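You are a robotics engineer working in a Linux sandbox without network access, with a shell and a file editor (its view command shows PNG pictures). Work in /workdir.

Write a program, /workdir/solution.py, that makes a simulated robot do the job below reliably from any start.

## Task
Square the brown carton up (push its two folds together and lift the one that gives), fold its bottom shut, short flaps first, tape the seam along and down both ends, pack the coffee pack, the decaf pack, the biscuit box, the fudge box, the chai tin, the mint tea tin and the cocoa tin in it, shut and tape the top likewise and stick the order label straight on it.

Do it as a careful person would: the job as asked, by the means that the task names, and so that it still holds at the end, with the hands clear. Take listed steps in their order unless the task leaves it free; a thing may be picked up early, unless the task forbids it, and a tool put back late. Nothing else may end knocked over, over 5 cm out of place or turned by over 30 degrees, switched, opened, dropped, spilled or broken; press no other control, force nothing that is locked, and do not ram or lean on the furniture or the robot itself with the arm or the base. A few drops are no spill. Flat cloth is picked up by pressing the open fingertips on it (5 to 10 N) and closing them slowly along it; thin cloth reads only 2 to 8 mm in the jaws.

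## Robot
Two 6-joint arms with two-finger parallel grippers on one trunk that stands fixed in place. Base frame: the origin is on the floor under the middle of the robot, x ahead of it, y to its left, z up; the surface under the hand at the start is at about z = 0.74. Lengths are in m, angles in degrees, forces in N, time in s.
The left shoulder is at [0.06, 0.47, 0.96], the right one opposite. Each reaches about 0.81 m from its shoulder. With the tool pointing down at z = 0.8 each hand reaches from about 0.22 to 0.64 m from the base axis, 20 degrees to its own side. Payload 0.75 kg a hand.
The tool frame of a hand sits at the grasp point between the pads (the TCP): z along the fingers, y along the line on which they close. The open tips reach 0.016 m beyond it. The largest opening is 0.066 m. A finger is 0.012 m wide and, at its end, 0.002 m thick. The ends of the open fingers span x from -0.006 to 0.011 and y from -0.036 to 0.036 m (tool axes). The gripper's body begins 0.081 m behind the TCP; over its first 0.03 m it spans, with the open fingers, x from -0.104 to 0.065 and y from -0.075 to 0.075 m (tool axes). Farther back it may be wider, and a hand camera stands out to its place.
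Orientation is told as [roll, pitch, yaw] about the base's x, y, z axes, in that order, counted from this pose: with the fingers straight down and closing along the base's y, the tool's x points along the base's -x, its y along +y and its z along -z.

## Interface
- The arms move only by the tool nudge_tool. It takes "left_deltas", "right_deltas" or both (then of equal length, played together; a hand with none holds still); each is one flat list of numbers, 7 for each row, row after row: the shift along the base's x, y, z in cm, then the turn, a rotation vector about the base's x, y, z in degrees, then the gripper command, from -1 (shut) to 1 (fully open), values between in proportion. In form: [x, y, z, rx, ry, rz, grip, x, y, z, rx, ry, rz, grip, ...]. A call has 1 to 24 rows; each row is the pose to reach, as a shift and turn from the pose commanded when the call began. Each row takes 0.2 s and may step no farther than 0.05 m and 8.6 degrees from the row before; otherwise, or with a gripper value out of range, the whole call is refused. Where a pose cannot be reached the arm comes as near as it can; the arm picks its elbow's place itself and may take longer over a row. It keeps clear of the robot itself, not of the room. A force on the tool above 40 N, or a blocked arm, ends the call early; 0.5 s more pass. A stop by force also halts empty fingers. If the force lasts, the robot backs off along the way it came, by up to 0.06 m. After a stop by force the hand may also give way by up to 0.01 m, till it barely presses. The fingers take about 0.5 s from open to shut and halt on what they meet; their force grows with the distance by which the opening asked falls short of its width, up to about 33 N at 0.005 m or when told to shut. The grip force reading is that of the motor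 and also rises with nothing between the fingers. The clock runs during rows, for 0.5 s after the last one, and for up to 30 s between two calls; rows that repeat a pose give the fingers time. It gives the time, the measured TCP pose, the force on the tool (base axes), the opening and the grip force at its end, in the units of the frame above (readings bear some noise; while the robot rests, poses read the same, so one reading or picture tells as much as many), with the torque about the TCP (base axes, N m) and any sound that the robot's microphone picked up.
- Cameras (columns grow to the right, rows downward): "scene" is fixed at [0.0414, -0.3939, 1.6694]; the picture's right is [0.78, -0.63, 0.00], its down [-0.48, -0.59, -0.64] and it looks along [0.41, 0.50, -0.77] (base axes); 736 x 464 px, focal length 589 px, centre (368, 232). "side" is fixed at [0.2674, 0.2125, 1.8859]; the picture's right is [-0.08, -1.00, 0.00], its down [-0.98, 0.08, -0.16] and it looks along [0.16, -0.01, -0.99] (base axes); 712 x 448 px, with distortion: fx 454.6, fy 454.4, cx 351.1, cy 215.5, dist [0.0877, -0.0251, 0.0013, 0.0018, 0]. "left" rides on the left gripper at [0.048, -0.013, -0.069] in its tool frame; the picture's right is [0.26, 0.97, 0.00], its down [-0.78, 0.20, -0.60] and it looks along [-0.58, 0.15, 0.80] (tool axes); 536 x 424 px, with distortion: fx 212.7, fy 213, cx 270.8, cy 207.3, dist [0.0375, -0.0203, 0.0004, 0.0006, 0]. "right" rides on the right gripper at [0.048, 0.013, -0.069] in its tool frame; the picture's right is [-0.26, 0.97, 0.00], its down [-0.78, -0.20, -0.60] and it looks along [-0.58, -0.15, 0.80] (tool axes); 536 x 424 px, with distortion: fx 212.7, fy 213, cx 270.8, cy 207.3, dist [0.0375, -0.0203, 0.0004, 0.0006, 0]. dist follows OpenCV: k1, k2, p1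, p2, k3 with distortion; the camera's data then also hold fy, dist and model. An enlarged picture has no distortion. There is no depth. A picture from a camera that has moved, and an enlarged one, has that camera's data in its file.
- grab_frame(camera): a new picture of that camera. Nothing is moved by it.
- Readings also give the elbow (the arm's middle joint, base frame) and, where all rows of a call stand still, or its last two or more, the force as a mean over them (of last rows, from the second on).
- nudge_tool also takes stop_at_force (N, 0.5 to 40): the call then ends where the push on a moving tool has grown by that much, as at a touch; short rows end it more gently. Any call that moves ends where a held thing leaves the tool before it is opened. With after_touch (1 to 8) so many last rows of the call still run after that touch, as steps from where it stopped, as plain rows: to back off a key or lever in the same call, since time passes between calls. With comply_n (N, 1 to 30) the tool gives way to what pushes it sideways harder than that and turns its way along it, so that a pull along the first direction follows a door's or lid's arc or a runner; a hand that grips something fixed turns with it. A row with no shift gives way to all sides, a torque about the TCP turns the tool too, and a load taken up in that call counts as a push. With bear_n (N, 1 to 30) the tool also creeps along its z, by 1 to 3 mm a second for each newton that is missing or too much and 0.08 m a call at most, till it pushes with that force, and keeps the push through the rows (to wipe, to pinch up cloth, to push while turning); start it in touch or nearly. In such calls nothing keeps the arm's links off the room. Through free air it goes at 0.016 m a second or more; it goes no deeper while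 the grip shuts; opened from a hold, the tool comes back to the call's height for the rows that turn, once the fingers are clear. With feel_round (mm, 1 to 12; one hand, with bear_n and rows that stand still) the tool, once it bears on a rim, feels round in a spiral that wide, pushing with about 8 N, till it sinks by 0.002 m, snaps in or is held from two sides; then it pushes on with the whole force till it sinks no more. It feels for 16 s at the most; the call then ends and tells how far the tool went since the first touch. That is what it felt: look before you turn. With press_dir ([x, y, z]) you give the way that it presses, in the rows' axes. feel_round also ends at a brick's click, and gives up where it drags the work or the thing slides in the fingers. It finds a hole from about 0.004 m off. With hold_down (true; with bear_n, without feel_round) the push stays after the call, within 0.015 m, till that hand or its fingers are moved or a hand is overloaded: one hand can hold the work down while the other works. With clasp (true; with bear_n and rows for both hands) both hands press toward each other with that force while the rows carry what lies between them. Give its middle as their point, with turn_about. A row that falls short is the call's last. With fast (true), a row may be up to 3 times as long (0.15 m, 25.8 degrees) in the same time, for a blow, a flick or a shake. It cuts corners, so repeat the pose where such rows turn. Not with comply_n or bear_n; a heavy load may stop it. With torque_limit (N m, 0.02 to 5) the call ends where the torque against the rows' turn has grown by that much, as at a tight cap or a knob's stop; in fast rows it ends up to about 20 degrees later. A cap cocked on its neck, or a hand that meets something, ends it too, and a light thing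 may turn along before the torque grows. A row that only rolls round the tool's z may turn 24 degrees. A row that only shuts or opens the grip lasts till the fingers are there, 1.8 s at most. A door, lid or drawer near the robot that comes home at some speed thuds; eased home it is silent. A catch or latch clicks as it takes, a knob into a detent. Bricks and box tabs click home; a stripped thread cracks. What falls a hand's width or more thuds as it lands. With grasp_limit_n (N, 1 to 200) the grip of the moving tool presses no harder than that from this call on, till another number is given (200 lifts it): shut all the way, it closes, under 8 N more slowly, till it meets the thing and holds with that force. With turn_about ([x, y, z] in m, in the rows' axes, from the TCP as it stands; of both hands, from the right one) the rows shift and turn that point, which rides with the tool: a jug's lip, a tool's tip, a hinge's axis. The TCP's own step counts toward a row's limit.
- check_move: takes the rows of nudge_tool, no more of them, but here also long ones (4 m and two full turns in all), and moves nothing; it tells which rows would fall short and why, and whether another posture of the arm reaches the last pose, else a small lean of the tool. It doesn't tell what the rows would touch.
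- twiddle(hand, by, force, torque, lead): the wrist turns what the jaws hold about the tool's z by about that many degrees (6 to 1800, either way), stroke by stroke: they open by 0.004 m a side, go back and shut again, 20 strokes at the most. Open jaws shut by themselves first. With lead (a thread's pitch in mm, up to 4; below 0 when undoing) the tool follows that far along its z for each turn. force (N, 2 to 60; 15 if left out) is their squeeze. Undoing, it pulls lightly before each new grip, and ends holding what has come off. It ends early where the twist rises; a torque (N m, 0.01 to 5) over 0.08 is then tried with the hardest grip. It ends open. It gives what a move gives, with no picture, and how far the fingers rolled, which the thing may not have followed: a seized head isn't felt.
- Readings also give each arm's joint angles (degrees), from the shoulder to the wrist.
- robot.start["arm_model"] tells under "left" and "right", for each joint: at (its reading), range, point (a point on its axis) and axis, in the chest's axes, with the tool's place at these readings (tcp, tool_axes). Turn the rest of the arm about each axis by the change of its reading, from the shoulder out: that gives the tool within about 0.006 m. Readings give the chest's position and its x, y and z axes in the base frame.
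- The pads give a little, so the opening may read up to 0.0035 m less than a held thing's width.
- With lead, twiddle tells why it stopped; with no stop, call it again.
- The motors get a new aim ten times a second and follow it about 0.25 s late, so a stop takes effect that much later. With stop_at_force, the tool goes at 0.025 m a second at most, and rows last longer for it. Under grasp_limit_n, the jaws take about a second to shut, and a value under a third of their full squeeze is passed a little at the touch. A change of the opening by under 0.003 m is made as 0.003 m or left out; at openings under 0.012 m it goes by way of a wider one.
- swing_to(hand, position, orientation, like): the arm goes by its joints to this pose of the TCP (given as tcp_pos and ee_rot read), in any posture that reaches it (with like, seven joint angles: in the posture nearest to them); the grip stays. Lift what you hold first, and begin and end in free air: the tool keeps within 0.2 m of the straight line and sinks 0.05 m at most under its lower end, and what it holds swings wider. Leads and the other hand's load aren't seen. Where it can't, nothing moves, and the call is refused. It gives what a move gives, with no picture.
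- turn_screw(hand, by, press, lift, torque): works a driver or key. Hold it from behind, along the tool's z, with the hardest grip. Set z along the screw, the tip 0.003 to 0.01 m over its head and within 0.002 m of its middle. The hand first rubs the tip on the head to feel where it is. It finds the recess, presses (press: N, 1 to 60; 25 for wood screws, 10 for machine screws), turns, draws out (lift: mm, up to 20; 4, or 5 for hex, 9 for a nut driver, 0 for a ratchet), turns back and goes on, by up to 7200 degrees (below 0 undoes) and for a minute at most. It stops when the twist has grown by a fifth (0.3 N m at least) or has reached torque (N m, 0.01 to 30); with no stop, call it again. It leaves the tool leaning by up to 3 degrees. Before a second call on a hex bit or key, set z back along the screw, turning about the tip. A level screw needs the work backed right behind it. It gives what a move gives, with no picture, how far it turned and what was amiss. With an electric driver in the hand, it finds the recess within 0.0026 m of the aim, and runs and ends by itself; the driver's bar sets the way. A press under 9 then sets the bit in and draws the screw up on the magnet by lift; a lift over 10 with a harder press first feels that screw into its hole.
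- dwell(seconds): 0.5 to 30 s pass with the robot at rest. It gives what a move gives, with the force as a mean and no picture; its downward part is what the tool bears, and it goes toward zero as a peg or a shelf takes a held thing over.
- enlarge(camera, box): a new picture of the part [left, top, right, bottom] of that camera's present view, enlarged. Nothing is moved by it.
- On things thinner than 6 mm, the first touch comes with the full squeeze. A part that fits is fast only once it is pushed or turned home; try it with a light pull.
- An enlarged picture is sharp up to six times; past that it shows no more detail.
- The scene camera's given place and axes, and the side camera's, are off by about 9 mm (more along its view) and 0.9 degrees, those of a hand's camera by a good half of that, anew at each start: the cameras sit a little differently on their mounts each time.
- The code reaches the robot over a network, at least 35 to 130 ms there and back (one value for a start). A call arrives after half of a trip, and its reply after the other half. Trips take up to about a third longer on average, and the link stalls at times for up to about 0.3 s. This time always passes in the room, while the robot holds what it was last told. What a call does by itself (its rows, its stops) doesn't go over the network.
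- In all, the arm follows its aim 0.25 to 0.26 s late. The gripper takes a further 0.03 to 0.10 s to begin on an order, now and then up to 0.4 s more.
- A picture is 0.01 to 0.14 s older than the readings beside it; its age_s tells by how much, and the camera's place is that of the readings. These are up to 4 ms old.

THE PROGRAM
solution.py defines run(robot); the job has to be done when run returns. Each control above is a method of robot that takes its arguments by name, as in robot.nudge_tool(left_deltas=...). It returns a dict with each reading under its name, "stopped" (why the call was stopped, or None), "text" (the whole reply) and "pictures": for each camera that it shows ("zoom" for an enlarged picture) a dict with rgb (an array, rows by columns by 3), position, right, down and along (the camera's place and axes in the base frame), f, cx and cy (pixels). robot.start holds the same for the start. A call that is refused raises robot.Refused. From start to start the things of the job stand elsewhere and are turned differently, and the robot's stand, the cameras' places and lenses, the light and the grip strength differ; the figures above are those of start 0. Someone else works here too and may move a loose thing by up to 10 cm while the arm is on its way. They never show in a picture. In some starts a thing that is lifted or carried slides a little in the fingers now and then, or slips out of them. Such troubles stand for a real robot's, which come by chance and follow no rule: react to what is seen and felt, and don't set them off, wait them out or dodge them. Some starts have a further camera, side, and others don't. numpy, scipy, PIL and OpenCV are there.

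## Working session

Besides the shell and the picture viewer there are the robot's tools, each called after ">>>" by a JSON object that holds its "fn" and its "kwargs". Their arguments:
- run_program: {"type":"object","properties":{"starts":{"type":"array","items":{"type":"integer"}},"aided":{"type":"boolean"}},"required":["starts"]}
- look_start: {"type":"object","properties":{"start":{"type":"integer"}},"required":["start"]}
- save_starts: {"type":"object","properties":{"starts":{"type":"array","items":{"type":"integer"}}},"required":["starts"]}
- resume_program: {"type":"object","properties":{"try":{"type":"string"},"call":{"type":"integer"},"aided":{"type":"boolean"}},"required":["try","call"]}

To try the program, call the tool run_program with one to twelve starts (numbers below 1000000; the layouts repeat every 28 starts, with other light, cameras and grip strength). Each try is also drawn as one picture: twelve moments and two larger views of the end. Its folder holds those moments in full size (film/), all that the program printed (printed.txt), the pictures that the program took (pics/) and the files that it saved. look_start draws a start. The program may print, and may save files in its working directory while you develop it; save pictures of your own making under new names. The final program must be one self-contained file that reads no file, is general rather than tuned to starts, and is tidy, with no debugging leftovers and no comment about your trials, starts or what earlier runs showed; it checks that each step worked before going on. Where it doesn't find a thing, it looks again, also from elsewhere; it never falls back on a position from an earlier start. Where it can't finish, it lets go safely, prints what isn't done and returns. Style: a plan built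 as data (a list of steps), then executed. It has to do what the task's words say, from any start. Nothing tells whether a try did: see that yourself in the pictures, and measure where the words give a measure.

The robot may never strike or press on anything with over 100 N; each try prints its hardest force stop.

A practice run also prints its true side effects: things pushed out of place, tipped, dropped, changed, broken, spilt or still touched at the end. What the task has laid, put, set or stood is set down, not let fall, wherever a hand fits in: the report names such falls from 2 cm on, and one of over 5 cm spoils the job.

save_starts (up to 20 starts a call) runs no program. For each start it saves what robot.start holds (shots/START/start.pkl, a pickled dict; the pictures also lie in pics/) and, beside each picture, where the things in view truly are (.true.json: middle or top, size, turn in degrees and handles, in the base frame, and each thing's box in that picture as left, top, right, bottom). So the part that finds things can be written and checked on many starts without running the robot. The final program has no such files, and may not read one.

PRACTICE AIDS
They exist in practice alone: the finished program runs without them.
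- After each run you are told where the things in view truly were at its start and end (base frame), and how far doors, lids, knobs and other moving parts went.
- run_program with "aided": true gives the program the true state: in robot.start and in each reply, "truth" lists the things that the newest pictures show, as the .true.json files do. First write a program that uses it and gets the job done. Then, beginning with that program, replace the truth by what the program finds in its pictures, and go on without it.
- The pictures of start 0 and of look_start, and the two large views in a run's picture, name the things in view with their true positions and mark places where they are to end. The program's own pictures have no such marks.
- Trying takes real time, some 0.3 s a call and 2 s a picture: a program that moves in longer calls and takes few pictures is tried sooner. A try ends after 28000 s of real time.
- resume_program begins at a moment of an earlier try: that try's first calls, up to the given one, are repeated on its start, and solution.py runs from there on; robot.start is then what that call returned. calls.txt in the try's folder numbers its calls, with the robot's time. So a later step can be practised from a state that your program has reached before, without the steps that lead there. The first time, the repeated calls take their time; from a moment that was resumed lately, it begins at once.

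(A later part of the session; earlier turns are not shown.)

```bash
cd /workdir; cat src/calib.py src/rig.py
```

```text
# ---------------------------------------------------------------- calibration

BENCH = ((0.2, -0.7), (0.8, 0.8))  # the part of the table that the arms can work on
FINGERTIPS = np.array([[0.0085, -0.0328, 0.016], [0.0085, 0.0328, 0.016]])
ARM_SIGMA = np.r_[np.full(6, 3.0), np.full(3, 0.005), np.full(3, 0.4)]


def around(at, radius):
    return (at[0] - radius, at[1] - radius), (at[0] + radius, at[1] + radius)


def study_hand(arm, views):
    """Learns a hand camera's colour balance and where it sees the open fingers."""
    arm.grey = np.median(np.vstack([view.grey() for view in views]), 0)
    bright = np.sort([view.rgb.max(2) for view in views], 0)[-2] / arm.grey.mean()
    dark = cv2.resize(np.float32(bright), None, fx=4, fy=4, interpolation=cv2.INTER_CUBIC) < 0.65
    outlines = sorted(cv2.findContours(np.uint8(dark), cv2.RETR_EXTERNAL, cv2.CHAIN_APPROX_NONE)[0], key=len)[-2:]
    outlines = sorted(((c[:, 0] + 0.5) / 4 for c in outlines), key=lambda c: c[:, 0].mean())
    arm.tips = views[0].sights([c[np.argmax(c @ vec(0.55 * inward + 0.25 * arm.side, -1))] for c, inward in zip(outlines, (1, -1))])
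    arm.clear = cv2.dilate(np.uint8(cv2.GaussianBlur(bright, (3, 3), 0) < 0.55), np.ones((3, 3))) == 0
    for view in views:
        view.balance(arm.grey)
        view.clear = arm.clear


def tip_misses(view):
    seen = (view.arm.lens @ view.in_hand).inv() @ FINGERTIPS
    return view.K[0, 0] * (seen[:, :2] / seen[:, 2:] - view.arm.tips[:, :2] / view.arm.tips[:, 2:]).ravel()


def adjust(arms, views, things, misses, soft, tips=0.7):
    """Fits both arms' joint offsets, their cameras' seats and the things' places to what was seen."""
    own = [next(view for view in views if view.arm is arm) for arm in arms]

    def all_misses(x):
        for arm, numbers in zip(arms, x[:24].reshape(2, 12)):
            arm.offsets, arm.lens = numbers[:6], Pose(numbers[6:9], from_turn(numbers[9:]))
        for view in views:
            view.place()
        for thing, place in zip(things, x[24:].reshape(-1, 3)):
            thing.arrange(place)
        return np.concatenate([misses()] + [tip_misses(view) * soft / tips for view in own] * 4)

    x = np.concatenate([np.r_[arm.offsets, arm.lens.p, turn_of(arm.lens.R)] for arm in arms] + [thing.state for thing in things])
    sigma = np.r_[ARM_SIGMA, ARM_SIGMA, np.tile([0.05, 0.05, 10], len(things))]
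    return solve(all_misses, x, sigma, soft, likely=np.r_[np.zeros(24), x[24:]])[1]


def keep_clear_of(things):
    """Circles on the table that the things fill."""
    return [(thing.pose @ vec(*foot), max(size[:2]) / 2 + 0.03) for thing in things for _, size, foot in thing.blocks]


def spot(views, thing, avoid):
    """Where most single views find a thing, with each view's own finding; nothing if none does."""
    finds = [(view, *search([view], thing, BENCH, avoid, 0.008)) for view in views]
    finds = [find for find in finds if find[2] > 0.45]
    if not finds:
        return []
    near = lambda find: [other for other in finds if norm(other[1][:2] - find[1][:2]) < 0.08]
    finds = near(max(finds, key=lambda find: sum(fit - 0.4 for _, _, fit in near(find)) + find[2]))
    thing.arrange(max(finds, key=lambda find: find[2])[1])
    return finds


def calibrate(arms, views, gun, carton, items):
    """Finds the things and the arms' errors together; gives the things that it found."""
    sightings = {gun: spot(views, gun, [])}
    taken = keep_clear_of([gun] if gun.pose else [])
    sightings.update({thing: spot(views, thing, taken) for thing in [carton] + items if thing.blocks[0][0] is not BLACK})
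    middle = lambda thing: vec(0, 0, thing.blocks[0][2][2] + thing.blocks[0][1][2] / 2)
    marks = [(view, thing, view.project(vec(*place[:2], TABLE) + middle(thing))[0])
             for thing, finds in sightings.items() for view, place, _ in finds]
    things = [thing for thing, finds in sightings.items() if finds]
    for soft in (10, 3):
        adjust(arms, views, things, lambda: np.concatenate([v.project(t.pose @ middle(t))[0] - px for v, t, px in marks]), soft)
    for thing in things:
        thing.arrange(search(views, thing, around(thing.state, 0.04))[0])
    for reach, soft in ((9, 3.0), (5, 1.2), (3, 0.6)):
        traces = [(view, thing, trace(view, thing, reach)[0]) for view in views for thing in things]
        traces = [t for t in traces if len(t[2]) > 2]
        misses = adjust(arms, views, things, lambda: np.concatenate([off_edge(*t) for t in traces]), soft)
    return misses
# ---------------------------------------------------------------- moving

ROW_TIME, MOST_ROWS, ROW_LIMIT = 0.2, 24, vec(0.049, 8.5)
JOINT_SWEEP = vec(1, 1, 1, 0.6, 0.6, 0.55)  # how much each joint moves the hand, by comparison
EASY_RANGE = np.array([[-90, 110], [-60, 62], [50, 160], [-165, 165], [15, 118], [-168, 168]], float)


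class Failed(Exception):
    """A step can't be done."""


class Rig:
    """Moves the two arms along paths of absolute poses."""

    def __init__(self, robot, obstacles):
        self.robot, self.obstacles = robot, obstacles
        self.left, self.right = Arm("left", robot.start), Arm("right", robot.start)
        self.arms = [self.left, self.right]
        self.reply, self.sounds = robot.start, []

    def take(self, reply):
        """Takes in the readings and sounds of a reply; fails if the call was cut short."""
        self.reply = reply
        self.sounds += [sound for line in reply["text"].splitlines() if line.startswith("heard:") for sound in line[6:].replace(",", " ").split()]
        for arm in self.arms:
            arm.read(reply)
        stopped = reply.get("stopped") or ("a pose was out of reach" if "out of reach" in reply["text"] else None)
        if stopped:
            for arm in self.arms:
                arm.aim, arm.sent, arm.sense, arm.load = arm.pose, arm.told, np.zeros(6), np.zeros(3)
            raise Failed(stopped)

    def wait(self, seconds):
        self.take(self.robot.dwell(seconds=seconds))

    def play(self, rows, touching=(), **options):
        """Plays {arm: [(pose, grip, force), ...]}, all of one length."""
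        orders = {}
        for arm, own in rows.items():
            q, orders[arm] = arm.posture(arm.aim if arm in touching else arm.pose, arm.joints), [arm.sent]
            for pose, _, force in own:
                order, q = arm.order(pose, force, q)
                orders[arm].append(order)
        steps = []
        for k in range(len(own)):
            n = math.ceil(max((np.array(o[k].gap(o[k + 1])) / ROW_LIMIT).max() for o in orders.values()) + 1e-9)
            steps += [(k, (i + 1) / n) for i in range(n)]
        size = math.ceil(len(steps) / math.ceil(len(steps) / MOST_ROWS))
        for first in range(0, len(steps), size):
            args = dict(options)
            for arm, own in rows.items():
                numbers = args[arm.name + "_deltas"] = []
                for k, share in steps[first:first + size]:
                    order = orders[arm][k].toward(orders[arm][k + 1], share)
                    numbers += map(float, [*(100 * (order.p - arm.sent.p)), *turn_of(order.R @ arm.sent.R.T), own[k][1]])
                arm.sent, (arm.aim, arm.grip, arm.load) = order, own[k]
            self.take(self.robot.nudge_tool(**args))
        for arm in rows:
            if arm not in touching:
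                arm.learn_sag()

    def follow(self, paths, speed=0.2, spin=40.0, grips=None, loads=None, hold=0, **options):
        """Moves arms in step through {arm: [pose, ...]}, at so many m/s and degrees/s at most.

        `loads` gives the force with which an arm is to push, for all of its poses or for each; the others let up.
        """
        rows = {arm: [] for arm in paths}
        legs = max(len(p) for p in paths.values())
        filled = lambda first, rest: [first] + list(rest) + [rest[-1]] * (legs - len(rest))
        way = {arm: filled(arm.aim, p) for arm, p in paths.items()}
        load = {arm: filled(arm.load, np.atleast_2d((loads or {}).get(arm, np.zeros(3)))) for arm in paths}
        for k in range(legs):
            gaps = np.array([[*way[arm][k].gap(way[arm][k + 1]), norm(load[arm][k + 1] - load[arm][k])] for arm in paths])
            n = max(1, math.ceil((gaps / vec(speed, spin, 15.0)).max() / ROW_TIME - 1e-6))
            for arm in paths:
                grip = (grips or {}).get(arm, arm.grip)
                rows[arm] += [(way[arm][k].toward(way[arm][k + 1], t), grip, (1 - t) * load[arm][k] + t * load[arm][k + 1])
                              for t in np.arange(1, n + 1) / n]
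        for r in rows.values():
            r += [r[-1]] * hold
        self.play(rows, **options)

    def move(self, arm, *poses, grip=None, load=None, **options):
        self.follow({arm: poses}, grips={} if grip is None else {arm: grip}, loads={} if load is None else {arm: load}, **options)

    def push(self, arm, *poses, speed=0.05, **options):
        """A move in touch with something."""
        self.move(arm, *poses, speed=speed, touching=[arm], **options)

    def settle(self, *arms, within=0.0015):
        """Trims free arms onto their aims."""
        for _ in range(3):
            off = [arm for arm in arms if norm(arm.aim.p - arm.pose.p) > within]
            if off:
                self.follow({arm: [arm.aim] for arm in off})

    def grip(self, arm, width, hold=3, **options):
        """Opens or shuts the jaws where they are; gives the opening that they reach."""
        self.push(arm, arm.aim, grip=jaws(width), load=arm.load, hold=hold, **options)
        return arm.opening

    def clearance(self, arm, opening, blocks=None):
        """A function that gives the free room round an arm at some joint angles, or at a pose."""
        other = self.arms[arm is self.left]
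        others, radii = other.balls(other.joints + other.offsets, other.opening)
        blocks = blocks or self.obstacles()
        at, axes, half = (np.array(part) for part in zip(*[(pose.p, pose.R, np.array(size) / 2) for pose, size in blocks]))

        def room(q):
            points, own = arm.balls(arm.postures(q)[0][0] if isinstance(q, Pose) else q, opening)
            beyond = np.abs((points - at[:, None]) @ axes) - half[:, None]
            apart = np.linalg.norm(np.maximum(beyond, 0), axis=2) + np.minimum(beyond.max(2), 0)
            between = np.linalg.norm(points - others[:, None], axis=2) - radii[:, None] - 0.01
            return (np.vstack([apart, between]) - own).min()
        return room

    def route(self, arm, pose, opening, margin=0.025):
        """Joint angles along a free way to a pose, straight in the joint angles but for a detour or two; nothing if there is none."""
        room = self.clearance(arm, opening)
        first, last = arm.posture(arm.aim, arm.joints) + arm.offsets, arm.postures(pose)[0][0]
        ends = [(q, room(q) - 0.002) for q in (first, last)]
        steps = lambda a, b, size: np.linspace(a, b, 1 + math.ceil(np.abs((b - a) * JOINT_SWEEP).max() / size + 1e-6))[1:]
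        needed = lambda q: min(margin, *[spare + 0.0008 * max(0, np.abs((q - end) * JOINT_SWEEP).max() - 3) for end, spare in ends])
        free = lambda a, b: all(room(q) > needed(q) for size in (12, 2.5) for q in steps(a, b, size))
        length = lambda way: np.linalg.norm(np.diff(way, axis=0) * JOINT_SWEEP, axis=1).sum()
        dice = np.random.default_rng(0)
        detour = lambda t, spread: np.clip(first + t * (last - first) + dice.normal(0, spread, 6) * vec(1, 1, 1, 1.3, 1.3, 2), *EASY_RANGE.T)
        ways = [[first, last]] + sorted(([first, detour(dice.random(), dice.uniform(5, 30)), last] for _ in range(300)), key=length)
        ways += sorted(([first, detour(0.1, 20), detour(0.9, 20), last] for _ in range(600)), key=length)
        for way in ways:
            if all(room(q) > margin for q in way[1:-1]) and all(free(a, b) for a, b in zip(way, way[1:])):
                return np.vstack([first] + [steps(a, b, 1) for a, b in zip(way, way[1:])])
        return None

    def travel(self, paths, grip=None, speed=0.22, spin=40.0):
        """Takes arms clear of everything to the first poses of {arm: [pose, ...]}, and straight on through the others."""
        opening = lambda arm: max(arm.opening, 0.033 * (1 + (-1 if grip is None else grip)))
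        ways = {arm: self.route(arm, path[0], opening(arm)) for arm, path in paths.items()}
        blocked = [arm for arm in ways if ways[arm] is None]
        if len(blocked) == len(ways):
            raise Failed("the %s hand has no free way" % blocked[0].name)
        ways = {arm: paced(arm, way, 0.9 * ROW_TIME * vec(speed, spin)) for arm, way in ways.items() if arm not in blocked}
        if blocked or (len(ways) == 2 and meet(ways)):
            for arm in sorted(paths, key=lambda arm: arm in blocked):
                self.travel({arm: paths[arm]}, grip, speed, spin)
        else:
            self.follow({arm: [arm.chain(q)[2] for q in way[:-1]] + list(paths[arm]) for arm, way in ways.items()},
                        speed, spin, {} if grip is None else dict.fromkeys(ways, grip))

    def vantage(self, arm, target, eyes):
        """The handiest pose that has an arm's camera look at a target from one of some places, the first ones by choice."""
        room, options = self.clearance(arm, 0.066), []
        for rank, eye in enumerate(eyes):
            for roll in range(0, 360, 20):
                axes = tool_axes(target - eye, heading(roll)) @ rot(Y, 12)
                pose = Pose(eye - axes @ vec(0.048, -0.013 * arm.side, -0.069), axes)
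                q, slack = arm.postures(pose)[0][0], arm.slack(pose)
                if slack > 3:
                    options.append((25 * rank + norm((q - arm.joints) * JOINT_SWEEP) / 2 - 2 * min(slack, 15), pose))
        for _, pose in sorted(options, key=lambda option: option[0]):
            if room(pose) > 0.03:
                return pose
        return None

    def look(self, arm):
        view = View(self.robot.grab_frame(camera=arm.name)["pictures"][arm.name], arm)
        if arm.grey is not None:
            view.balance(arm.grey)
            view.clear = arm.clear
        return view


def paced(arm, way, most):
    """Thins out the joint angles of a way, so that each step moves and turns the tool by about so much."""
    poses = [arm.chain(q)[2] for q in way]
    sizes = np.maximum([(np.array(a.gap(b)) / most).max() for a, b in zip(poses, poses[1:])], np.abs(np.diff(way, axis=0)).max(1) / 12)
    done = np.r_[0, np.cumsum(sizes)]
    return np.column_stack([np.interp(np.linspace(0, done[-1], math.ceil(done[-1] + 1e-6) + 1)[1:], done, joint) for joint in way.T])


def meet(ways):
    """Whether two arms come near each other when they go their ways in step."""
    for k in range(max(map(len, ways.values()))):
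        (a, ra), (b, rb) = (arm.balls(way[min(k, len(way) - 1)], 0.066) for arm, way in ways.items())
        if (np.linalg.norm(a[:, None] - b, axis=2) - ra[:, None] - rb).min() < 0.03:
            return True
    return False
```

```bash
cd /workdir; cat src/job.py src/plan.py src/pack.py
```

```text
# ---------------------------------------------------------------- the job: looking

# pairs of places from which the two hands look round: x, y, z and turns about x, y, z from pointing down
SURVEY = [((0.36, 0.39, 0.91, -40, -5, 90), (0.51, -0.01, 0.95, 35, -30, 75)),
          ((0.46, 0.13, 1.11, -50, -30, 90), (0.47, -0.44, 0.92, 35, 5, 90)),
          ((0.40, 0.12, 0.94, 15, -30, 60), (0.30, -0.41, 0.94, 25, -20, 90)),
          ((0.43, 0.22, 0.90, -50, 20, 0), (0.49, -0.41, 0.91, 45, -10, 0)),
          ((0.44, 0.16, 0.90, 0, -10, -90), (0.45, -0.25, 1.00, 45, -25, -90)),
          ((0.30, 0.24, 0.92, -20, -30, -90), (0.33, -0.36, 1.03, 0, -15, 0)),
          ((0.36, 0.32, 0.90, -40, -20, -15), (0.45, -0.03, 0.92, 40, 5, 30)),
          ((0.36, 0.35, 1.03, 0, -10, 0), (0.35, -0.02, 0.99, 5, -25, 30))]
# the table, the beam that carries the arms, and what stands at the table's back
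ROOM = [(Pose((0.5, 0, TABLE - 0.1)), (1.2, 2.4, 0.2)), (Pose((0, 0, 0.7)), (0.3, 1.2, 0.28)), (Pose((0.86, 0.1, 0.87)), (0.2, 0.7, 0.26))]
UNSEEN = (Pose((0.5, 0, TABLE)), (0.6, 1.6, 0.16))  # what may stand on the table before it has been looked over
SPOT = vec(0.39, -0.05)  # where both hands reach all round the carton


class Eyes:
    """Keeps track of where the things are."""

    def __init__(self, robot):
        self.rig = Rig(robot, self.obstacles)
        self.arms = self.left, self.right = self.rig.arms
        self.carton, self.gun, self.label = Carton(), tape_gun(), order_label()
        self.goods = {item.name: item for item in goods()}
        self.things = [self.gun, self.label, *self.goods.values()]

    def obstacles(self, *but):
        if self.carton.pose is None:
            return ROOM + [UNSEEN]
        return ROOM + [block for thing in [self.carton] + self.things if thing not in but for block in thing.bulk()]

    def look_round(self):
        views = []
        for pair in SURVEY:
            poses = [Pose(p[:3], rot(X, p[3]) @ rot(Y, p[4]) @ rot(Z, p[5]) @ DOWN) for p in pair]
            self.rig.travel({arm: [pose, pose] for arm, pose in zip(self.arms, poses)}, grip=1)
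            views += [self.rig.look(arm) for arm in self.arms]
        return views

    def survey(self):
        """Looks the table over, finds the things and learns the arms' and cameras' errors from them."""
        views, flat = self.look_round(), flat_carton()
        for arm in self.arms:
            study_hand(arm, [view for view in views if view.arm is arm])
        calibrate(self.arms, views, self.gun, flat, list(self.goods.values()))
        for arm in self.arms:
            arm.read(self.rig.reply)
            arm.aim = arm.pose
        if flat.pose is None:
            raise Failed("the carton isn't found")
        flat.arrange(vec(*flat.state[:2], wrap(flat.state[2], 180)))
        self.carton.arrange(np.r_[(flat.pose @ (Y * WIDTH / 2))[:2], flat.state[2], 2, np.zeros(8)])
        for thing in self.things:
            if thing.pose is None:
                self.pick_out(thing, views, BENCH)
        for thing in self.things:
            if thing.pose is None:
                self.find(thing)
        self.gun_home = self.gun.state

    def pick_out(self, thing, views, area):
        """Searches an area for a thing; leaves it where it was thought to be unless it is found."""
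        known = thing.state, thing.pose
        others = [other for other in self.things if other is not thing and other.pose and other.on_table]
        avoid = [(other.pose @ other.foot, other.size[1] / 2 + 0.012) for other in others]
        place, fit = search(views, thing, area, avoid)
        if fit > 0.45:
            thing.arrange(place)
            if refine(views, thing) > 0.45:
                return True
        thing.state, thing.pose = known
        return False

    def confirm(self, thing, views):
        """Updates a thing's place from fresh pictures; false if they don't show it thereabouts."""
        known = thing.state
        if thing is self.carton:
            sigma = np.r_[0.02, 0.02, 6, np.zeros(9)]
            stays = match(views, thing, sigma) > 0.8 and np.all(np.abs(thing.state - known) <= sigma * 0.7)
            thing.arrange(known)
            return stays
        if refine(views, thing) > 0.7:
            return True
        thing.arrange(known)
        return self.pick_out(thing, views, around(known, 0.13))

    def find(self, thing):
        """Looks for a thing where it was, from several sides, and then all over the table."""
        if thing is self.carton:
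            return self.watch()
        if thing.pose:
            target = thing.pose @ (Z * thing.size[2])
            for arm in sorted(self.arms, key=lambda arm: norm(arm.shoulder - target)):
                for swing in (0, 50, -50):
                    toward = rot(Z, swing) @ unit((arm.shoulder - target) * vec(1, 1, 0))
                    pose = self.rig.vantage(arm, target, [target + out * toward + up * Z for out, up in ((0.08, 0.25), (0.18, 0.25), (0.2, 0.35))])
                    if pose:
                        self.rig.travel({arm: [pose, pose]}, grip=1)
                        if self.pick_out(thing, [self.rig.look(arm)], around(thing.state, 0.15)):
                            return
        if not self.pick_out(thing, self.look_over(), BENCH):
            raise Failed("the %s isn't found" % thing.name)

    def look_over(self):
        """Pictures of the whole table from high up."""
        views = []
        for arm in self.arms:
            for x, y in ((0.6, 0.05), (0.3, 0.05), (0.33, 0.5), (0.6, 0.45)):
                target = vec(x, y * arm.side, TABLE)
                pose = self.rig.vantage(arm, target, [vec(0.6 * x + 0.12, (0.5 * y + 0.17) * arm.side, z) for z in (1.16, 1.1, 1.2)])
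                if pose:
                    self.rig.travel({arm: [pose, pose]}, grip=1)
                    views.append(self.rig.look(arm))
        return views

    def stand_back(self, *arms, forward=0.0):
        """Takes hands to where they are out of the way and see the carton."""
        target, poses = self.carton.pose.p + 0.02 * Z, {}
        for arm in arms:
            eyes = [vec(target[0] + x + forward, target[1] + y * arm.side, z) for x, y, z in
                    ((-0.04, 0.3, 1.14), (-0.04, 0.3, 1.08), (-0.06, 0.24, 1.16), (-0.1, 0.36, 1.1), (0, 0.36, 1.05))]
            poses[arm] = [self.rig.vantage(arm, target, eyes)] * 2
            if poses[arm][0] is None:
                raise Failed("the %s hand can't see the carton" % arm.name)
        self.rig.travel(poses, grip=1)

    def watch(self, *arms):
        """Looks at the carton and fits its place and its folds; gives the pictures."""
        carton, arms, views = self.carton, arms or self.arms, []
        known = carton.state
        sigma = np.r_[0.04, 0.04, 12, 30 if carton.lying else 3, np.zeros(4), np.full(4, 0 if carton.lying else 20)]
        for forward in (0, 0.14, -0.1):
            self.stand_back(*arms, forward=forward)
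            views += [self.rig.look(arm) for arm in arms]
            for turn in (0, 35, -35, 70, -70):
                carton.arrange(known + turn * (np.arange(12) == 2))
                if match(views, carton, sigma) > 0.85 and refine(views, carton, sigma / 4) > 0.6:
                    return views
            carton.arrange(known)
            views = views[-len(arms):]
        raise Failed("the carton isn't as it should be")

    def approach(self, thing, plan):
        """Brings open hands to where they begin on a thing, and makes sure that it is still there.

        `plan` gives {arm: [pose, ...]} and whatever else it has chosen, which is handed on.
        """
        for _ in range(4):
            paths, choice = plan()
            self.rig.travel(paths, grip=1)
            self.rig.settle(*paths, within=0.003)
            before = thing.pose
            if not self.confirm(thing, [self.rig.look(arm) for arm in paths]):
                self.find(thing)
            elif np.all(np.array(before.gap(thing.pose)) < (0.015, 8)):
                return choice
        raise Failed("the %s doesn't stay put" % thing.name)


def best_of(options, what):
    """The choice with the highest score among (score, choice); a score of None rules it out."""
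    options = [option for option in options if option[0] is not None]
    if not options:
        raise Failed("there is no way to " + what)
    return max(options, key=lambda option: option[0])[1]


def ease(arm, poses, room=None, enough=10.0):
    """How much an arm has to spare at the tightest of some poses, up to enough; None if it can't take them all."""
    spare = enough
    for pose in poses:
        spare = min(spare, arm.slack(pose))
        if spare < 1:
            return None
    if np.abs(np.diff([arm.postures(pose)[0][0] for pose in poses], axis=0)).max(initial=0) > 140:
        return None
    if room:
        spare = min(spare, min(room(pose) for pose in poses) / 0.001 + 1)
    return spare if spare >= 1 else None


def less(score, cost):
    return None if score is None else score - cost
# ---------------------------------------------------------------- the plan

class Job(Packer):
    def let_go(self):
        """Opens the hands and draws them back from whatever they are at."""
        for arm in self.arms:
            self.rig.grip(arm, max(0.04, arm.opening), grasp_limit_n=200)
            ways = [[arm.aim.back(0.05).shifted(0.03 * Z)], [arm.aim.shifted(0.06 * Z)], [arm.aim.back(0.04)]]
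            self.rig.move(arm, *next((way for way in ways if ease(arm, way)), [arm.aim]), speed=0.1)


# stages, each a list of steps; a stage in which a step fails is begun again
PLAN = [
    ("find the things", [(Job.survey,)]),
    ("square the carton up", [(Job.square,)]),
    ("stand it up", [(Job.stand_up,)]),
    ("fold the bottom's short flaps", [(Job.shift, 90, 0.02), (Job.fold_short, 150, (45, 0), 70)]),
    ("shut and tape the bottom", [(Job.shift, -18, 0.02), (Job.fold_long,), (Job.take_gun,), (Job.tape, 0.055)]),
]
TRIES = 3


def do_stage(job, name, steps):
    for attempt in range(TRIES):
        try:
            if attempt:
                job.let_go()
                job.watch()
            for step, *arguments in steps:
                step(job, *arguments)
            return True
        except (Failed, job.rig.robot.Refused) as trouble:
            print("%s: %s" % (name, trouble))
    return False


def run(robot):
    job = Job(robot)
    for done, (name, steps) in enumerate(PLAN):
        if not do_stage(job, name, steps):
            print("Not done: " + "; ".join(name for name, _ in PLAN[done:]))
            break
# ---------------------------------------------------------------- the job: packing

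PACKING_YAW, FLOOR, WORK_RADIUS = -55, -0.0965, 0.165
SLOTS = {"coffee pack": (-0.055, 0.058), "decaf pack": (0.055, 0.058), "biscuit box": (-0.045, -0.058), "fudge box": (0.06, -0.058),
         "chai tin": (0.06, -0.003), "mint tea tin": (0, -0.003), "cocoa tin": (-0.06, -0.003)}
SQUARELY = [(0, 0)]
ANYHOW = [(skew, side) for skew in (0, 14, -14, 24, -24) for side in (0, 12, -12, 22, -22)]


def grasps(item, twists):
    """Ways to take a good by its long sides: (cost, tool pose in its frame)."""
    spare = (item.size[0] - item.size[1]) / 2
    for along in {0.0, -0.8 * spare, 0.8 * spare}:
        for tilt in (0, -12, 12, -24, 24, -35, 35, -45, 45, -55, 55):
            for skew, side in twists:
                pose = fingertip(vec(along, 0, 0.012), tool_axes(lean(tilt, 0), Y))
                yield (abs(along) / 0.02 + (tilt / 30) ** 2 + abs(skew) / 4 + abs(side) / 3,
                       pose.turned(X, side, vec(along, 0, 0.014)).turned(Z, skew, along * X))


def way_down(pose):
    """The poses by which a hand comes to a good."""
    return [pose.back(0.06).shifted(0.04 * Z), pose.back(0.02).shifted(0.02 * Z), pose]


def way_in(arm, top, item, grasp):
    """The best way of a good from above the carton into its slot, with its score; goods along a wall go in tilted."""
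    (x, y), options = SLOTS[item.name], []
    row = round(y / 0.06)
    for yaw, tilt, dx in product((0, 180), (20, 24, 28) if row else (0,), (0, -0.008, 0.008)):
        slot = Pose((x + dx, y, FLOOR + 0.003), rot(Z, yaw)).turned(X, row * tilt, vec(0, y - row * item.size[1] / 2, FLOOR + 0.003))
        hull = slot @ grasp @ HAND_HULL
        fit = (vec(LENGTH, WIDTH) / 2 - np.abs(hull[hull[:, 2] < FLAP + 0.012, :2])).min()
        if fit > 0.005:
            low = top @ slot @ grasp
            above = [low.shifted(0.22 * Z).turned(np.cross(low.p - arm.shoulder, Z), turn) for turn in (0, 10, 20, 30)]
            way = [next((pose for pose in above if arm.slack(pose) > 5), above[-1]), low.shifted(0.11 * Z), low]
            options.append((less(ease(arm, way, enough=6), abs(dx) / 0.01 + tilt / 15 - min(fit, 0.012) / 0.0015), way))
    return max((option for option in options if option[0] is not None), key=lambda option: option[0], default=None)


class Packer(Taper):
    """Moves the goods."""

    def picks(self, item, twists, blocks):
        """The grasps that are free for a good: (score, arm, grasp in the good's frame, the good's frame)."""
        for arm in self.arms:
            wide, narrow = (self.rig.clearance(arm, width, blocks) for width in (0.066, item.size[1] + 0.014))
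            for (cost, grasp), yaw in product(grasps(item, twists), range(0, 360, item.period)):
                frame = item.pose @ Pose(R=rot(Z, yaw))
                way = way_down(frame @ grasp)
                if ease(arm, way[::-1]) and wide(way[0]) > 0.01:
                    score = ease(arm, way[:0:-1], narrow, 8)
                    if score:
                        yield score - 2 * cost, arm, grasp, frame

    def plan_packing(self, item, top, blocks):
        """The best (arm, grasp, the good's frame) that takes a good straight into the carton, if there is one."""
        best = (-np.inf, None)
        for score, arm, grasp, frame in sorted(self.picks(item, SQUARELY, blocks), key=lambda pick: -pick[0]):
            way = score + 14 > best[0] and way_in(arm, top, item, grasp)
            if way and score + way[0] > best[0]:
                best = (score + way[0], (arm, grasp, frame))
        return best[1]
```

```bash
cd /workdir; cat src/fold.py src/tape.py
```

```text
# ---------------------------------------------------------------- the job: the carton


def on_flap(top, outward, along, fold, radius, off=0.0):
    """A point on an upper flap's outer face, or so far off it, and that face's normal; `outward` tells which flap."""
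    hinge = outward * (vec(LENGTH, WIDTH, 0) + BOARD) / 2 + along + Z * (HINGES[int(outward[1] != 0)] - HINGES[1])
    c, s = math.cos(math.radians(fold)), math.sin(math.radians(fold))
    normal = outward * c + Z * s
    return top @ (hinge + radius * (Z * c - outward * s) + (BOARD + off) * normal), top.R @ normal


def pinch(flap, along, depth, skew, roll):
    """The tool pose that has a flap between the pads, so far from its free edge."""
    return flap.pose @ Pose((along, 0, FLAP - depth), tool_axes(rot(Y, skew) @ -Z, roll * Y))


class Folder(Eyes):
    """Squares, moves, folds and turns the carton."""

    def square(self):
        """Pushes the flat carton's folds together, raises the one that gives and creases the tube open."""
        rig, left, right, carton = self.rig, self.left, self.right, self.carton
        if abs(carton.state[SHEAR] - 90) < 10:
            return
        base = lambda: Pose(vec(*carton.state[:2], TABLE), rot(Z, carton.state[2]))

        def fence(shear, x):
            up = np.interp(shear, [62, 100], [0, 0.065])
            axes = tool_axes(lean(np.interp(shear, [30, 62, 100], [8, 24, 58]), -90), Y)
            return base() @ fingertip(vec(x, 0.124 - up / math.tan(math.radians(shear)), 0.002 + up), axes)

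        def straddle(shear, forward):
            fold = vec(0, -0.117, 0.0065) - WIDTH * rot(X, -shear) @ Y
            return base() @ fingertip(fold, rot(X, np.interp(shear, [10, 90], [15, 40])) @ tool_axes(lean(forward, 0), Y), -0.033)

        def plan():
            shear, across = carton.state[SHEAR], base().R[:, 1]
            room = rig.clearance(left, 0.0, self.obstacles(carton)[1:])
            stand = lambda x: fence(shear, x).shifted(0.008 * across + 0.003 * Z)
            places = [(less(ease(left, [stand(x), fence(100, x)], room), 100 * abs(x)), x) for x in (0, -0.015, 0.015, -0.03, 0.03)]
            if all(score is None for score, _ in places):
                self.fetch(min(self.goods.values(), key=lambda item: item.gap(stand(0).p)))
                return plan()
            x = best_of(places, "hold the carton's fold")
            forward = best_of([(less(ease(right, [straddle(s, f) for s in (2, 60, 133)], enough=5), f / 10), f) for f in (15, 22, 30, 38)], "reach the carton's fold")
            return {left: [stand(x).shifted(0.075 * Z)], right: [straddle(shear, forward).shifted(0.07 * Z - 0.013 * across)]}, (x, forward)

        x, forward = self.approach(carton, plan)
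        first, across = carton.state[SHEAR], base().R[:, 1]
        rig.grip(left, 0, grasp_limit_n=200)
        rig.follow({left: [fence(first, x).shifted(0.008 * across + 0.003 * Z)], right: [straddle(first, forward).shifted(-0.013 * across)]}, speed=0.1)
        rig.settle(left, right)
        rig.follow({left: [fence(first, x)], right: [straddle(first, forward)]}, loads={left: -4 * Z}, speed=0.03, touching=self.arms)
        push = lambda s: (base().R @ unit(LENGTH * Y + WIDTH * rot(X, -s) @ Y) * np.interp(s, [2, 20, 45, 90, 135], [16, 14, 8, 3, 3])
                          - np.interp(s, [80, 100], [0, 6]) * Z)
        shears = [first, first] + [s for s in (10, 20, 30, 40, 50, 55, 62, 70, 80, 90, 100) if s > first]
        rig.follow({left: [fence(s, x) for s in shears], right: [straddle(s, forward) for s in shears]}, speed=0.07, touching=self.arms,
                   loads={left: [-0.85 * (push(s) @ across) * across - np.interp(s, [55, 62], [4, 0]) * Z for s in shears],
                          right: [push(s) for s in shears]})
        rig.push(left, left.aim.shifted(0.02 * across), left.aim.shifted(0.14 * across + 0.06 * Z), speed=0.2)
        rig.push(right, *[straddle(s, forward) for s in (110, 120, 133)], load=[push(s) for s in (110, 120, 133)], speed=0.07)
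        rig.wait(8)
        rig.push(right, *[straddle(s, forward) for s in (125, 115, 105, 95, 85)], load=np.outer([-5, -5, -4, -2, 0], Z), speed=0.08)
        rig.move(right, right.aim.back(0.06))
        carton.expect(SHEAR, 88)
        self.watch()
        if abs(carton.state[SHEAR] - 90) >= 10:
            raise Failed("the carton isn't square")

    def carry_by_flap(self, options, way, what):
        """Pinches a flap in the easiest of some manners, (cost, arm, flap, along, depth, skew, roll), and takes the carton along a way."""
        rig, carton = self.rig, self.carton
        hover = lambda pose, distance: pose.back(distance).shifted(0.02 * Z)

        def plan():
            scored = []
            for cost, arm, flap, *manner in options:
                pose = pinch(carton.pieces[flap], *manner)
                poses = [place @ carton.pose.inv() @ pose for place in way()]
                scored.append((less(ease(arm, [hover(pose, 0.06)] + poses + [poses[-1].back(0.06)]), cost), (arm, pose)))
            arm, pose = best_of(scored, what)
            return {arm: [hover(pose, 0.06), hover(pose, 0.04)]}, (arm, pose)

        arm, pose = self.approach(carton, plan)
        rig.move(arm, pose, speed=0.08, grip=jaws(0.045))
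        if rig.grip(arm, 0, grasp_limit_n=200) < 0.0008:
            raise Failed("the flap isn't between the fingers")
        rig.push(arm, *[place @ carton.pose.inv() @ pose for place in way()], speed=0.1, spin=35)
        rig.grip(arm, 0.04, hold=2)
        rig.move(arm, arm.aim.back(0.06))

    def stand_up(self):
        """Stands the tube on the work spot with its bottom flaps up."""
        carton = self.carton
        if not carton.lying:
            return
        end = Pose(vec(*SPOT, TABLE + HINGES[1] + FLAP), np.column_stack([Y, X, -Z]))
        half = vec(LENGTH / 2 + BOARD, WIDTH / 2 + BOARD, HINGES[1] + FLAP)

        def way():
            poses = [carton.pose.toward(end, t) for t in np.linspace(0, 1, 17)]
            return [Pose(vec(*pose.p[:2], TABLE + np.abs(pose.R[2]) @ half + 0.04), pose.R) for pose in poses] + [end]

        self.carry_by_flap([(skew / 10 + 40 * along, arm, LOWER[1], -arm.side * along, 0.012, -arm.side * skew, roll) for arm in self.arms
                            for along in (0.025, 0.06) for skew in (30, 45, 60, 75) for roll in (1, -1)], way, "stand the carton up")
        carton.lying = False
        carton.arrange(np.r_[SPOT, 90, 90, np.zeros(8)])
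        self.watch()

    def shift(self, yaw, lift):
        """Brings the carton onto the work spot at a yaw, by an upright long flap."""
        carton = self.carton
        end = lambda: Pose(vec(*SPOT, carton.pose.p[2]), rot(Z, yaw))
        way = lambda: [carton.pose.toward(end(), t).shifted(lift * Z) for t in np.linspace(0, 1, 7)] + [end()]
        for _ in range(4):
            if np.all(np.array(carton.pose.gap(end())) < (0.015, 5)):
                return
            self.carry_by_flap([(abs(skew) / 20 + abs(carton.state[flap]) / 3, arm, flap, 0, 0.016, skew, roll) for arm in self.arms
                                for flap in LONG for skew in (0, -20, 20, -35, 35) for roll in (1, -1)], way, "move the carton")
            carton.expect([0, 1, 2], [*SPOT, yaw])
            self.watch()
        raise Failed("the carton doesn't get to the work spot")

    def fold_short(self, most, slants, least):
        """Folds both short flaps in, past level, and holds them there till the creases keep them down."""
        rig, carton = self.rig, self.carton
        if carton.state[SHORT].min() > least:
            return

        def hand(arm, fold, off=0.0):
            top = carton.top.turned(Z, 180 * (carton.state[2] < 0))
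            point, normal = on_flap(top, arm.side * X, -0.042 * Y, fold, 0.055, off)
            slant = np.tan(np.radians([np.interp(fold, [0, most], slants), 25]))
            return fingertip(point, top.R @ tool_axes(-vec(arm.side * slant[0], slant[1], 1), X)), normal

        def sweep(folds, force):
            rig.follow({arm: [hand(arm, fold)[0] for fold in folds] for arm in self.arms}, speed=0.08, touching=self.arms,
                       loads={arm: [-force(fold) * hand(arm, fold)[1] for fold in folds] for arm in self.arms})

        first = lambda: min(0, *carton.state[SHORT])
        self.approach(carton, lambda: ({arm: [hand(arm, first(), 0.03)[0].shifted(0.06 * Z)] for arm in self.arms}, None))
        rig.follow({arm: [arm.aim] * 3 + [hand(arm, first(), 0.014)[0]] for arm in self.arms}, grips=dict.fromkeys(self.arms, -1), grasp_limit_n=200)
        rig.settle(*self.arms, within=0.003)
        sweep(np.linspace(first(), most, 14), lambda fold: np.interp(fold, [0, 70], [0, 6.5]))
        rig.wait(8)
        sweep(np.linspace(most - 15, most / 2, 5), lambda fold: np.interp(fold, [most / 2 + 15, most - 15], [0, 3]))
        rig.follow({arm: [arm.aim.shifted(0.14 * Z)] for arm in self.arms})
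        carton.expect(SHORT, 0.61 * most)
        self.watch()
        if carton.state[SHORT].min() <= least:
            raise Failed("a short flap doesn't stay down")

    def trap_short(self):
        """Wedges the springy short flaps down and folds one long flap over them, which then keeps them in."""
        rig, left, right, carton = self.rig, self.left, self.right, self.carton
        if carton.state[LONG[0]] > 30:
            return
        wedge = lambda: carton.top @ fingertip(vec(0.052, 0.015, -0.008), rot(Y, -20) @ tool_axes(lean(12, 90), -X), -0.034)

        def hand(fold):
            pose = max((fingertip(vec(0.097, (WIDTH + BOARD) / 2, 0.055), tool_axes(lean(45, 180), roll * Y)) for roll in (1, -1)), key=lambda p: p.R[2, 0])
            return carton.top @ pose.turned(X, fold, Y * (WIDTH + BOARD) / 2)

        first = lambda: hand(carton.state[LONG[0]])
        self.approach(carton, lambda: ({left: [wedge().shifted(0.14 * Z)], right: [first().back(0.08), first().back(0.06)]}, None))
        rig.follow({left: [wedge().shifted(0.06 * Z)], right: [first()]}, speed=0.08, grips={right: jaws(0.033)})
        if rig.grip(right, 0, grasp_limit_n=200) < 0.0008:
            raise Failed("the flap isn't between the fingers")
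        rig.push(left, wedge(), load=-3 * Z)
        rig.push(right, *map(hand, (10, 20, 30, 45)), load=-4 * Z, spin=25)
        rig.push(left, wedge().shifted(0.14 * Z), wedge().shifted(0.15 * Z + 0.1 * Y), speed=0.12)
        rig.push(right, hand(55), hand(70), load=-4 * Z, spin=25)
        rig.wait(4)
        rig.push(right, hand(55), hand(40), spin=25)
        rig.grip(right, 0.033, hold=2)
        rig.move(right, hand(40).back(0.07))
        carton.expect(LONG[0], 40)
        self.watch()
        if carton.state[LONG[0]] <= 25:
            raise Failed("the long flap doesn't stay over the short ones")

    def fold_long(self):
        """Folds both long flaps shut; the left hand stays on them, a finger on each."""
        rig, left, right, carton = self.rig, self.left, self.right, self.carton

        def hand(arm, share, off=0.0):
            first = carton.state[LONG[arm is right]]
            fold = max(min(first, 0) + share, min(share, 15) + min(first, 40) - 5)
            point, normal = on_flap(carton.top, arm.side * Y, X * (-0.027 if arm is left else -0.05), min(fold, 90), np.interp(fold, [0, 45], [0.076, 0.064]), off)
            axes = carton.top.R @ tool_axes(lean(45 if arm is left else 52, -90 * arm.side), -X)
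            return fingertip(point, axes, -0.033 * (arm is left)), normal * np.clip(0.2 + share / 20, 0, 1)

        self.approach(carton, lambda: ({arm: [hand(arm, 0, 0.04)[0].shifted(0.04 * Z)] for arm in self.arms}, None))
        rig.follow({arm: [arm.aim] * 2 + [hand(arm, 0, 0.014)[0]] for arm in self.arms}, grips={right: -1}, grasp_limit_n=200)
        rig.settle(left, right, within=0.003)
        shares = np.linspace(0, 90 - min(0, *carton.state[LONG]), 10)
        rig.follow({arm: [hand(arm, share)[0] for share in shares] for arm in self.arms}, speed=0.06, touching=self.arms,
                   loads={arm: [-7 * hand(arm, share)[1] for share in shares] for arm in self.arms})
        pivot = left.aim @ vec(0.0025, -0.033, 0.016)
        way = [left.aim.turned(carton.top.R[:, 1], 7, pivot).turned(Z, turn, pivot) for turn in (0, 13, 26, 38)] + [left.aim.turned(Z, 38, pivot)]
        rig.push(left, *way, load=np.outer([-7, -7, -7, -7, -15], Z), spin=25)
        self.holding = left.aim
        rig.move(right, right.aim.shifted(0.015 * Z), right.aim.back(0.12).shifted(0.03 * Z))
        carton.expect(UPPER, 90)
        self.watch(right)
        if carton.state[LONG].min() < 80:
            raise Failed("a long flap isn't held down")

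    def turn_over(self):
        """Takes the carton between two fingertips below its middle, so that it swings over as it is lifted, and sets it down."""
        rig, carton = self.rig, self.carton
        if carton.state[LOWER].min() > 80:
            return

        def hand(arm, x, height, roll, off=0.0):
            along = lean(79, -90 * arm.side)
            axes = tool_axes(along, rot(along, roll * arm.side) @ (-arm.side * X))
            return carton.pose @ fingertip(vec(x, arm.side * (WIDTH / 2 + BOARD + off), TABLE + height - carton.pose.p[2]), axes)

        def go(*way, force=6.0, **options):
            rig.follow({arm: [hand(arm, *point) for point in way] for arm in self.arms}, speed=0.1, touching=self.arms,
                       loads={arm: -arm.side * force * carton.pose.R[:, 1] for arm in self.arms}, **options)

        self.approach(carton, lambda: ({arm: [hand(arm, 0.012, 0.15, 55, 0.06)] for arm in self.arms}, None))
        rig.follow({arm: [arm.aim] * 3 + [hand(arm, 0.012, 0.101, 55, 0.012)] for arm in self.arms}, grips=dict.fromkeys(self.arms, -1), grasp_limit_n=200)
        rig.settle(*self.arms)
        go((0.012, 0.101, 55), hold=1)
        go((0.012, 0.21, 55))
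        go((0.027, 0.21, 125), (0.042, 0.21, 170))
        go((0.042, 0.15, 170), hold=4)
        go((0.002, 0.12, 170), (-0.018, 0.0905, 170))
        go((-0.018, 0.0905, 170, 0.005), (-0.018, 0.11, 170, 0.04), (-0.018, 0.16, 170, 0.06), force=0.0)
        carton.expect(LOWER + UPPER, [90] * 4 + [0] * 4)
        if self.taped_share(self.watch()) > 0.5:
            carton.expect(LOWER + UPPER, [0] * 4 + [90] * 4)
            raise Failed("the carton didn't turn over")

    def taped_share(self, views):
        """The share of the upper seam that shows tape."""
        seam = self.carton.top @ np.array([[x, 0, BOARD / 2] for x in np.linspace(-0.11, 0.11, 23)])
        return float(np.mean(np.any([view.sees(seam) & view.at(TAPE.mask(view), view.project(seam)) for view in views], 0)))
# ---------------------------------------------------------------- the job: taping

GUN_HANDLE, GUN_ROLLER, GUN_CENTRE, GUN_WEIGHT = vec(-0.052, -0.017, 0.029), vec(0.1415, -0.0505, 0.029), vec(0.025, -0.005, 0.029), 5.5
ROLLER = 0.012  # its radius
GUN_GRIP = Pose(GUN_HANDLE, tool_axes(lean(45, 0), -Y))
GUN_BALLS = np.array([[x, -0.017, 0.029, 0.02] for x in (-0.14, -0.11, -0.08)]
                     + [[0.036, 0.0085, 0.029, 0.06], [0.095, -0.025, 0.029, 0.035], [0.138, -0.044, 0.029, 0.032]])


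class HeldGun(Thing):
    """The gun in a hand; its state is how far it has slid and turned in the fingers."""

    def __init__(self, gun, arm):
        super().__init__(gun.name, gun.parts, gun.blocks)
        self.arm = arm
        self.arrange(np.zeros(6))

    def arrange(self, state):
        self.state = np.array(state, float)
        self.in_hand = GUN_GRIP.inv() @ Pose(GUN_HANDLE + state[:3], from_turn(state[3:])) @ Pose(-GUN_HANDLE)
        self.pose = self.arm.pose @ self.in_hand

    def weigh_in(self):
        self.arm.carry(np.column_stack([self.in_hand @ GUN_BALLS[:, :3], GUN_BALLS[:, 3]]), GUN_WEIGHT,
                       self.in_hand @ GUN_CENTRE, self.in_hand @ GUN_ROLLER)

    def hand_for(self, top, x, z, pitch):
        """The tool pose that has the gun upright over the seam, nose down by a pitch, with its roller at x, z."""
        return top @ Pose((x, 0, z), rot(Y, pitch) @ rot(X, 90)) @ Pose(-GUN_ROLLER) @ self.in_hand.inv()


class Taper(Folder):
    """Works the tape gun."""

    def take_gun(self):
        rig, right, gun = self.rig, self.right, self.gun
        if not gun.on_table:
            return
        self.approach(gun, lambda: ({right: [(gun.pose @ GUN_GRIP).shifted(0.07 * Z)]}, None))
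        rig.move(right, (gun.pose @ GUN_GRIP).shifted(0.03 * Z), grip=jaws(0.052), speed=0.1)
        rig.move(right, gun.pose @ GUN_GRIP, speed=0.08)
        if not 0.017 < rig.grip(right, 0, hold=4, grasp_limit_n=200) < 0.027:
            raise Failed("the gun's handle isn't between the fingers")
        self.held, gun.on_table = HeldGun(gun, right), False
        self.held.weigh_in()
        rig.push(right, right.aim.shifted(0.08 * Z), speed=0.1)
        self.check_gun()

    def check_gun(self):
        """Sees how far the gun has slid and swung in the fingers."""
        views, held, fits = [self.rig.look(self.right)], self.held, []
        known = held.state
        for slide in (0, 0.008, -0.008, 0.016):
            for swing in (0, 7, -7, -14):
                held.arrange(known + vec(slide, 0, 0, 0, swing, 0))
                fits.append((refine(views, held, (0.01, 0.001, 0.005, 1.5, 8, 2)), held.state))
        fit, state = max(fits, key=lambda fit: fit[0])
        held.arrange(state if fit > 0.5 else known)
        held.weigh_in()
        if fit <= 0.5:
            raise Failed("the gun isn't in the hand as it should be")

    def put_gun(self):
        """Lays the gun back where it was found."""
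        rig, right, gun = self.rig, self.right, self.gun
        if gun.on_table and np.all(np.abs(wrap(gun.state - self.gun_home)) < (0.02, 0.02, 15)):
            return
        self.take_gun()
        gun.arrange(self.gun_home)
        over = lambda height: (gun.pose @ self.held.in_hand.inv()).shifted(height * Z)
        rig.travel({right: [over(0.06)]}, speed=0.15, spin=30)
        self.check_gun()
        rig.move(right, over(0.012), speed=0.1)
        rig.settle(right, within=0.003)
        right.carry()
        rig.push(right, over(0.0), hold=1)
        gun.on_table = True
        rig.grip(right, 0.052, hold=2)
        rig.move(right, right.aim.shifted(0.07 * Z), grip=1)
        if not self.confirm(gun, [rig.look(right)]):
            self.find(gun)

    def roll(self, way, normal=Z, force=0.0, extra=0.0):
        """Rolls the gun through points (x, z, pitch) on a face of the carton; gives the extra load that keeps up the force."""
        rig, left, right, top = self.rig, self.left, self.right, self.carton.top
        for point in way:
            push = -(force + extra) * top.R @ normal
            rig.follow({right: [self.held.hand_for(top, *point)], left: [self.holding]}, speed=0.06, spin=25, touching=self.arms,
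                       loads={right: push, left: -16 * Z - 0.3 * push * vec(1, 1, 0)})
            extra = np.clip(extra + 0.5 * (force - right.felt() @ top.R @ normal), -0.3 * force, 0.3 * force + 4 * normal[2]) if force else 0.0
        return extra

    def hop(self, *way):
        """Takes the gun through the air to its next face."""
        self.rig.move(self.right, *[self.held.hand_for(self.carton.top, *point) for point in way], speed=0.08, spin=25)
        self.check_gun()
        self.rig.move(self.right, self.held.hand_for(self.carton.top, *way[-1]))
        self.rig.settle(self.right, within=0.003)

    def tape(self, depth):
        """Runs the tape up the far end, along the seam and down the near end, and cuts it there."""
        rig, left, right, top = self.rig, self.left, self.right, self.carton.top
        wall, along = LENGTH / 2 + BOARD + ROLLER, lambda *xs: [(x, ROLLER + BOARD / 2, np.interp(x, [-0.115, 0.115], [35, 60])) for x in xs]
        rig.travel({right: [self.held.hand_for(top, wall + 0.03, 0.0, 72)]}, speed=0.15, spin=30)
        for force in (7, 8, 9.5):
            self.hop((wall + 0.02, -0.055, 76))
            rig.sounds.clear()
            self.roll([(wall, -0.055, 76), (wall, -0.055, 76), (wall, -0.032, 73), (wall, -0.012, 70)], X, force)
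            if "rip" in rig.sounds:
                break
            self.roll([(wall + 0.02, -0.012, 70)])
        else:
            raise Failed("the tape doesn't take on the far end")
        self.roll([(wall + 0.002, -0.004, 69)])
        self.hop((wall + 0.002, 0.022, 65), (0.112, 0.022, 60))
        extra = self.roll(along(0.11, 0.11, 0.085, 0.06, 0.04), Z, 9, 2)
        self.holding = top @ fingertip(vec(-0.02, 0.062, 0), tool_axes(lean(45, -90), -X))
        rig.move(left, left.aim.shifted(0.02 * Z), self.holding.shifted(0.03 * Z + 0.02 * top.R[:, 1]), self.holding.shifted(0.012 * Z), speed=0.1)
        self.roll(along(0.04, 0.01, -0.02, -0.05, -0.08, -0.104), Z, 9, extra)
        self.roll([(-0.116, 0.018, 34)])
        self.hop((-wall - 0.012, 0.018, 33), (-wall - 0.012, -0.014, 30))
        self.roll([(-wall, -0.014, 30), (-wall, -0.016, 30), (-wall, -0.032, 30), (-wall, -depth, 30)], -X, 7)
        for pitch in (38, 46, 54, 60, 66):
            if "snap" not in rig.sounds:
                self.roll([(-wall, -depth, pitch)], -X, 4)
        self.roll([(-wall - 0.03, -depth, 50)])
        rig.move(right, self.held.hand_for(top, -wall - 0.03, 0.04, 50), speed=0.1)
        if "snap" not in rig.sounds:
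            raise Failed("the tape isn't cut")
        rig.move(left, left.aim.shifted(0.02 * Z), left.aim.back(0.08).shifted(0.03 * Z))
```

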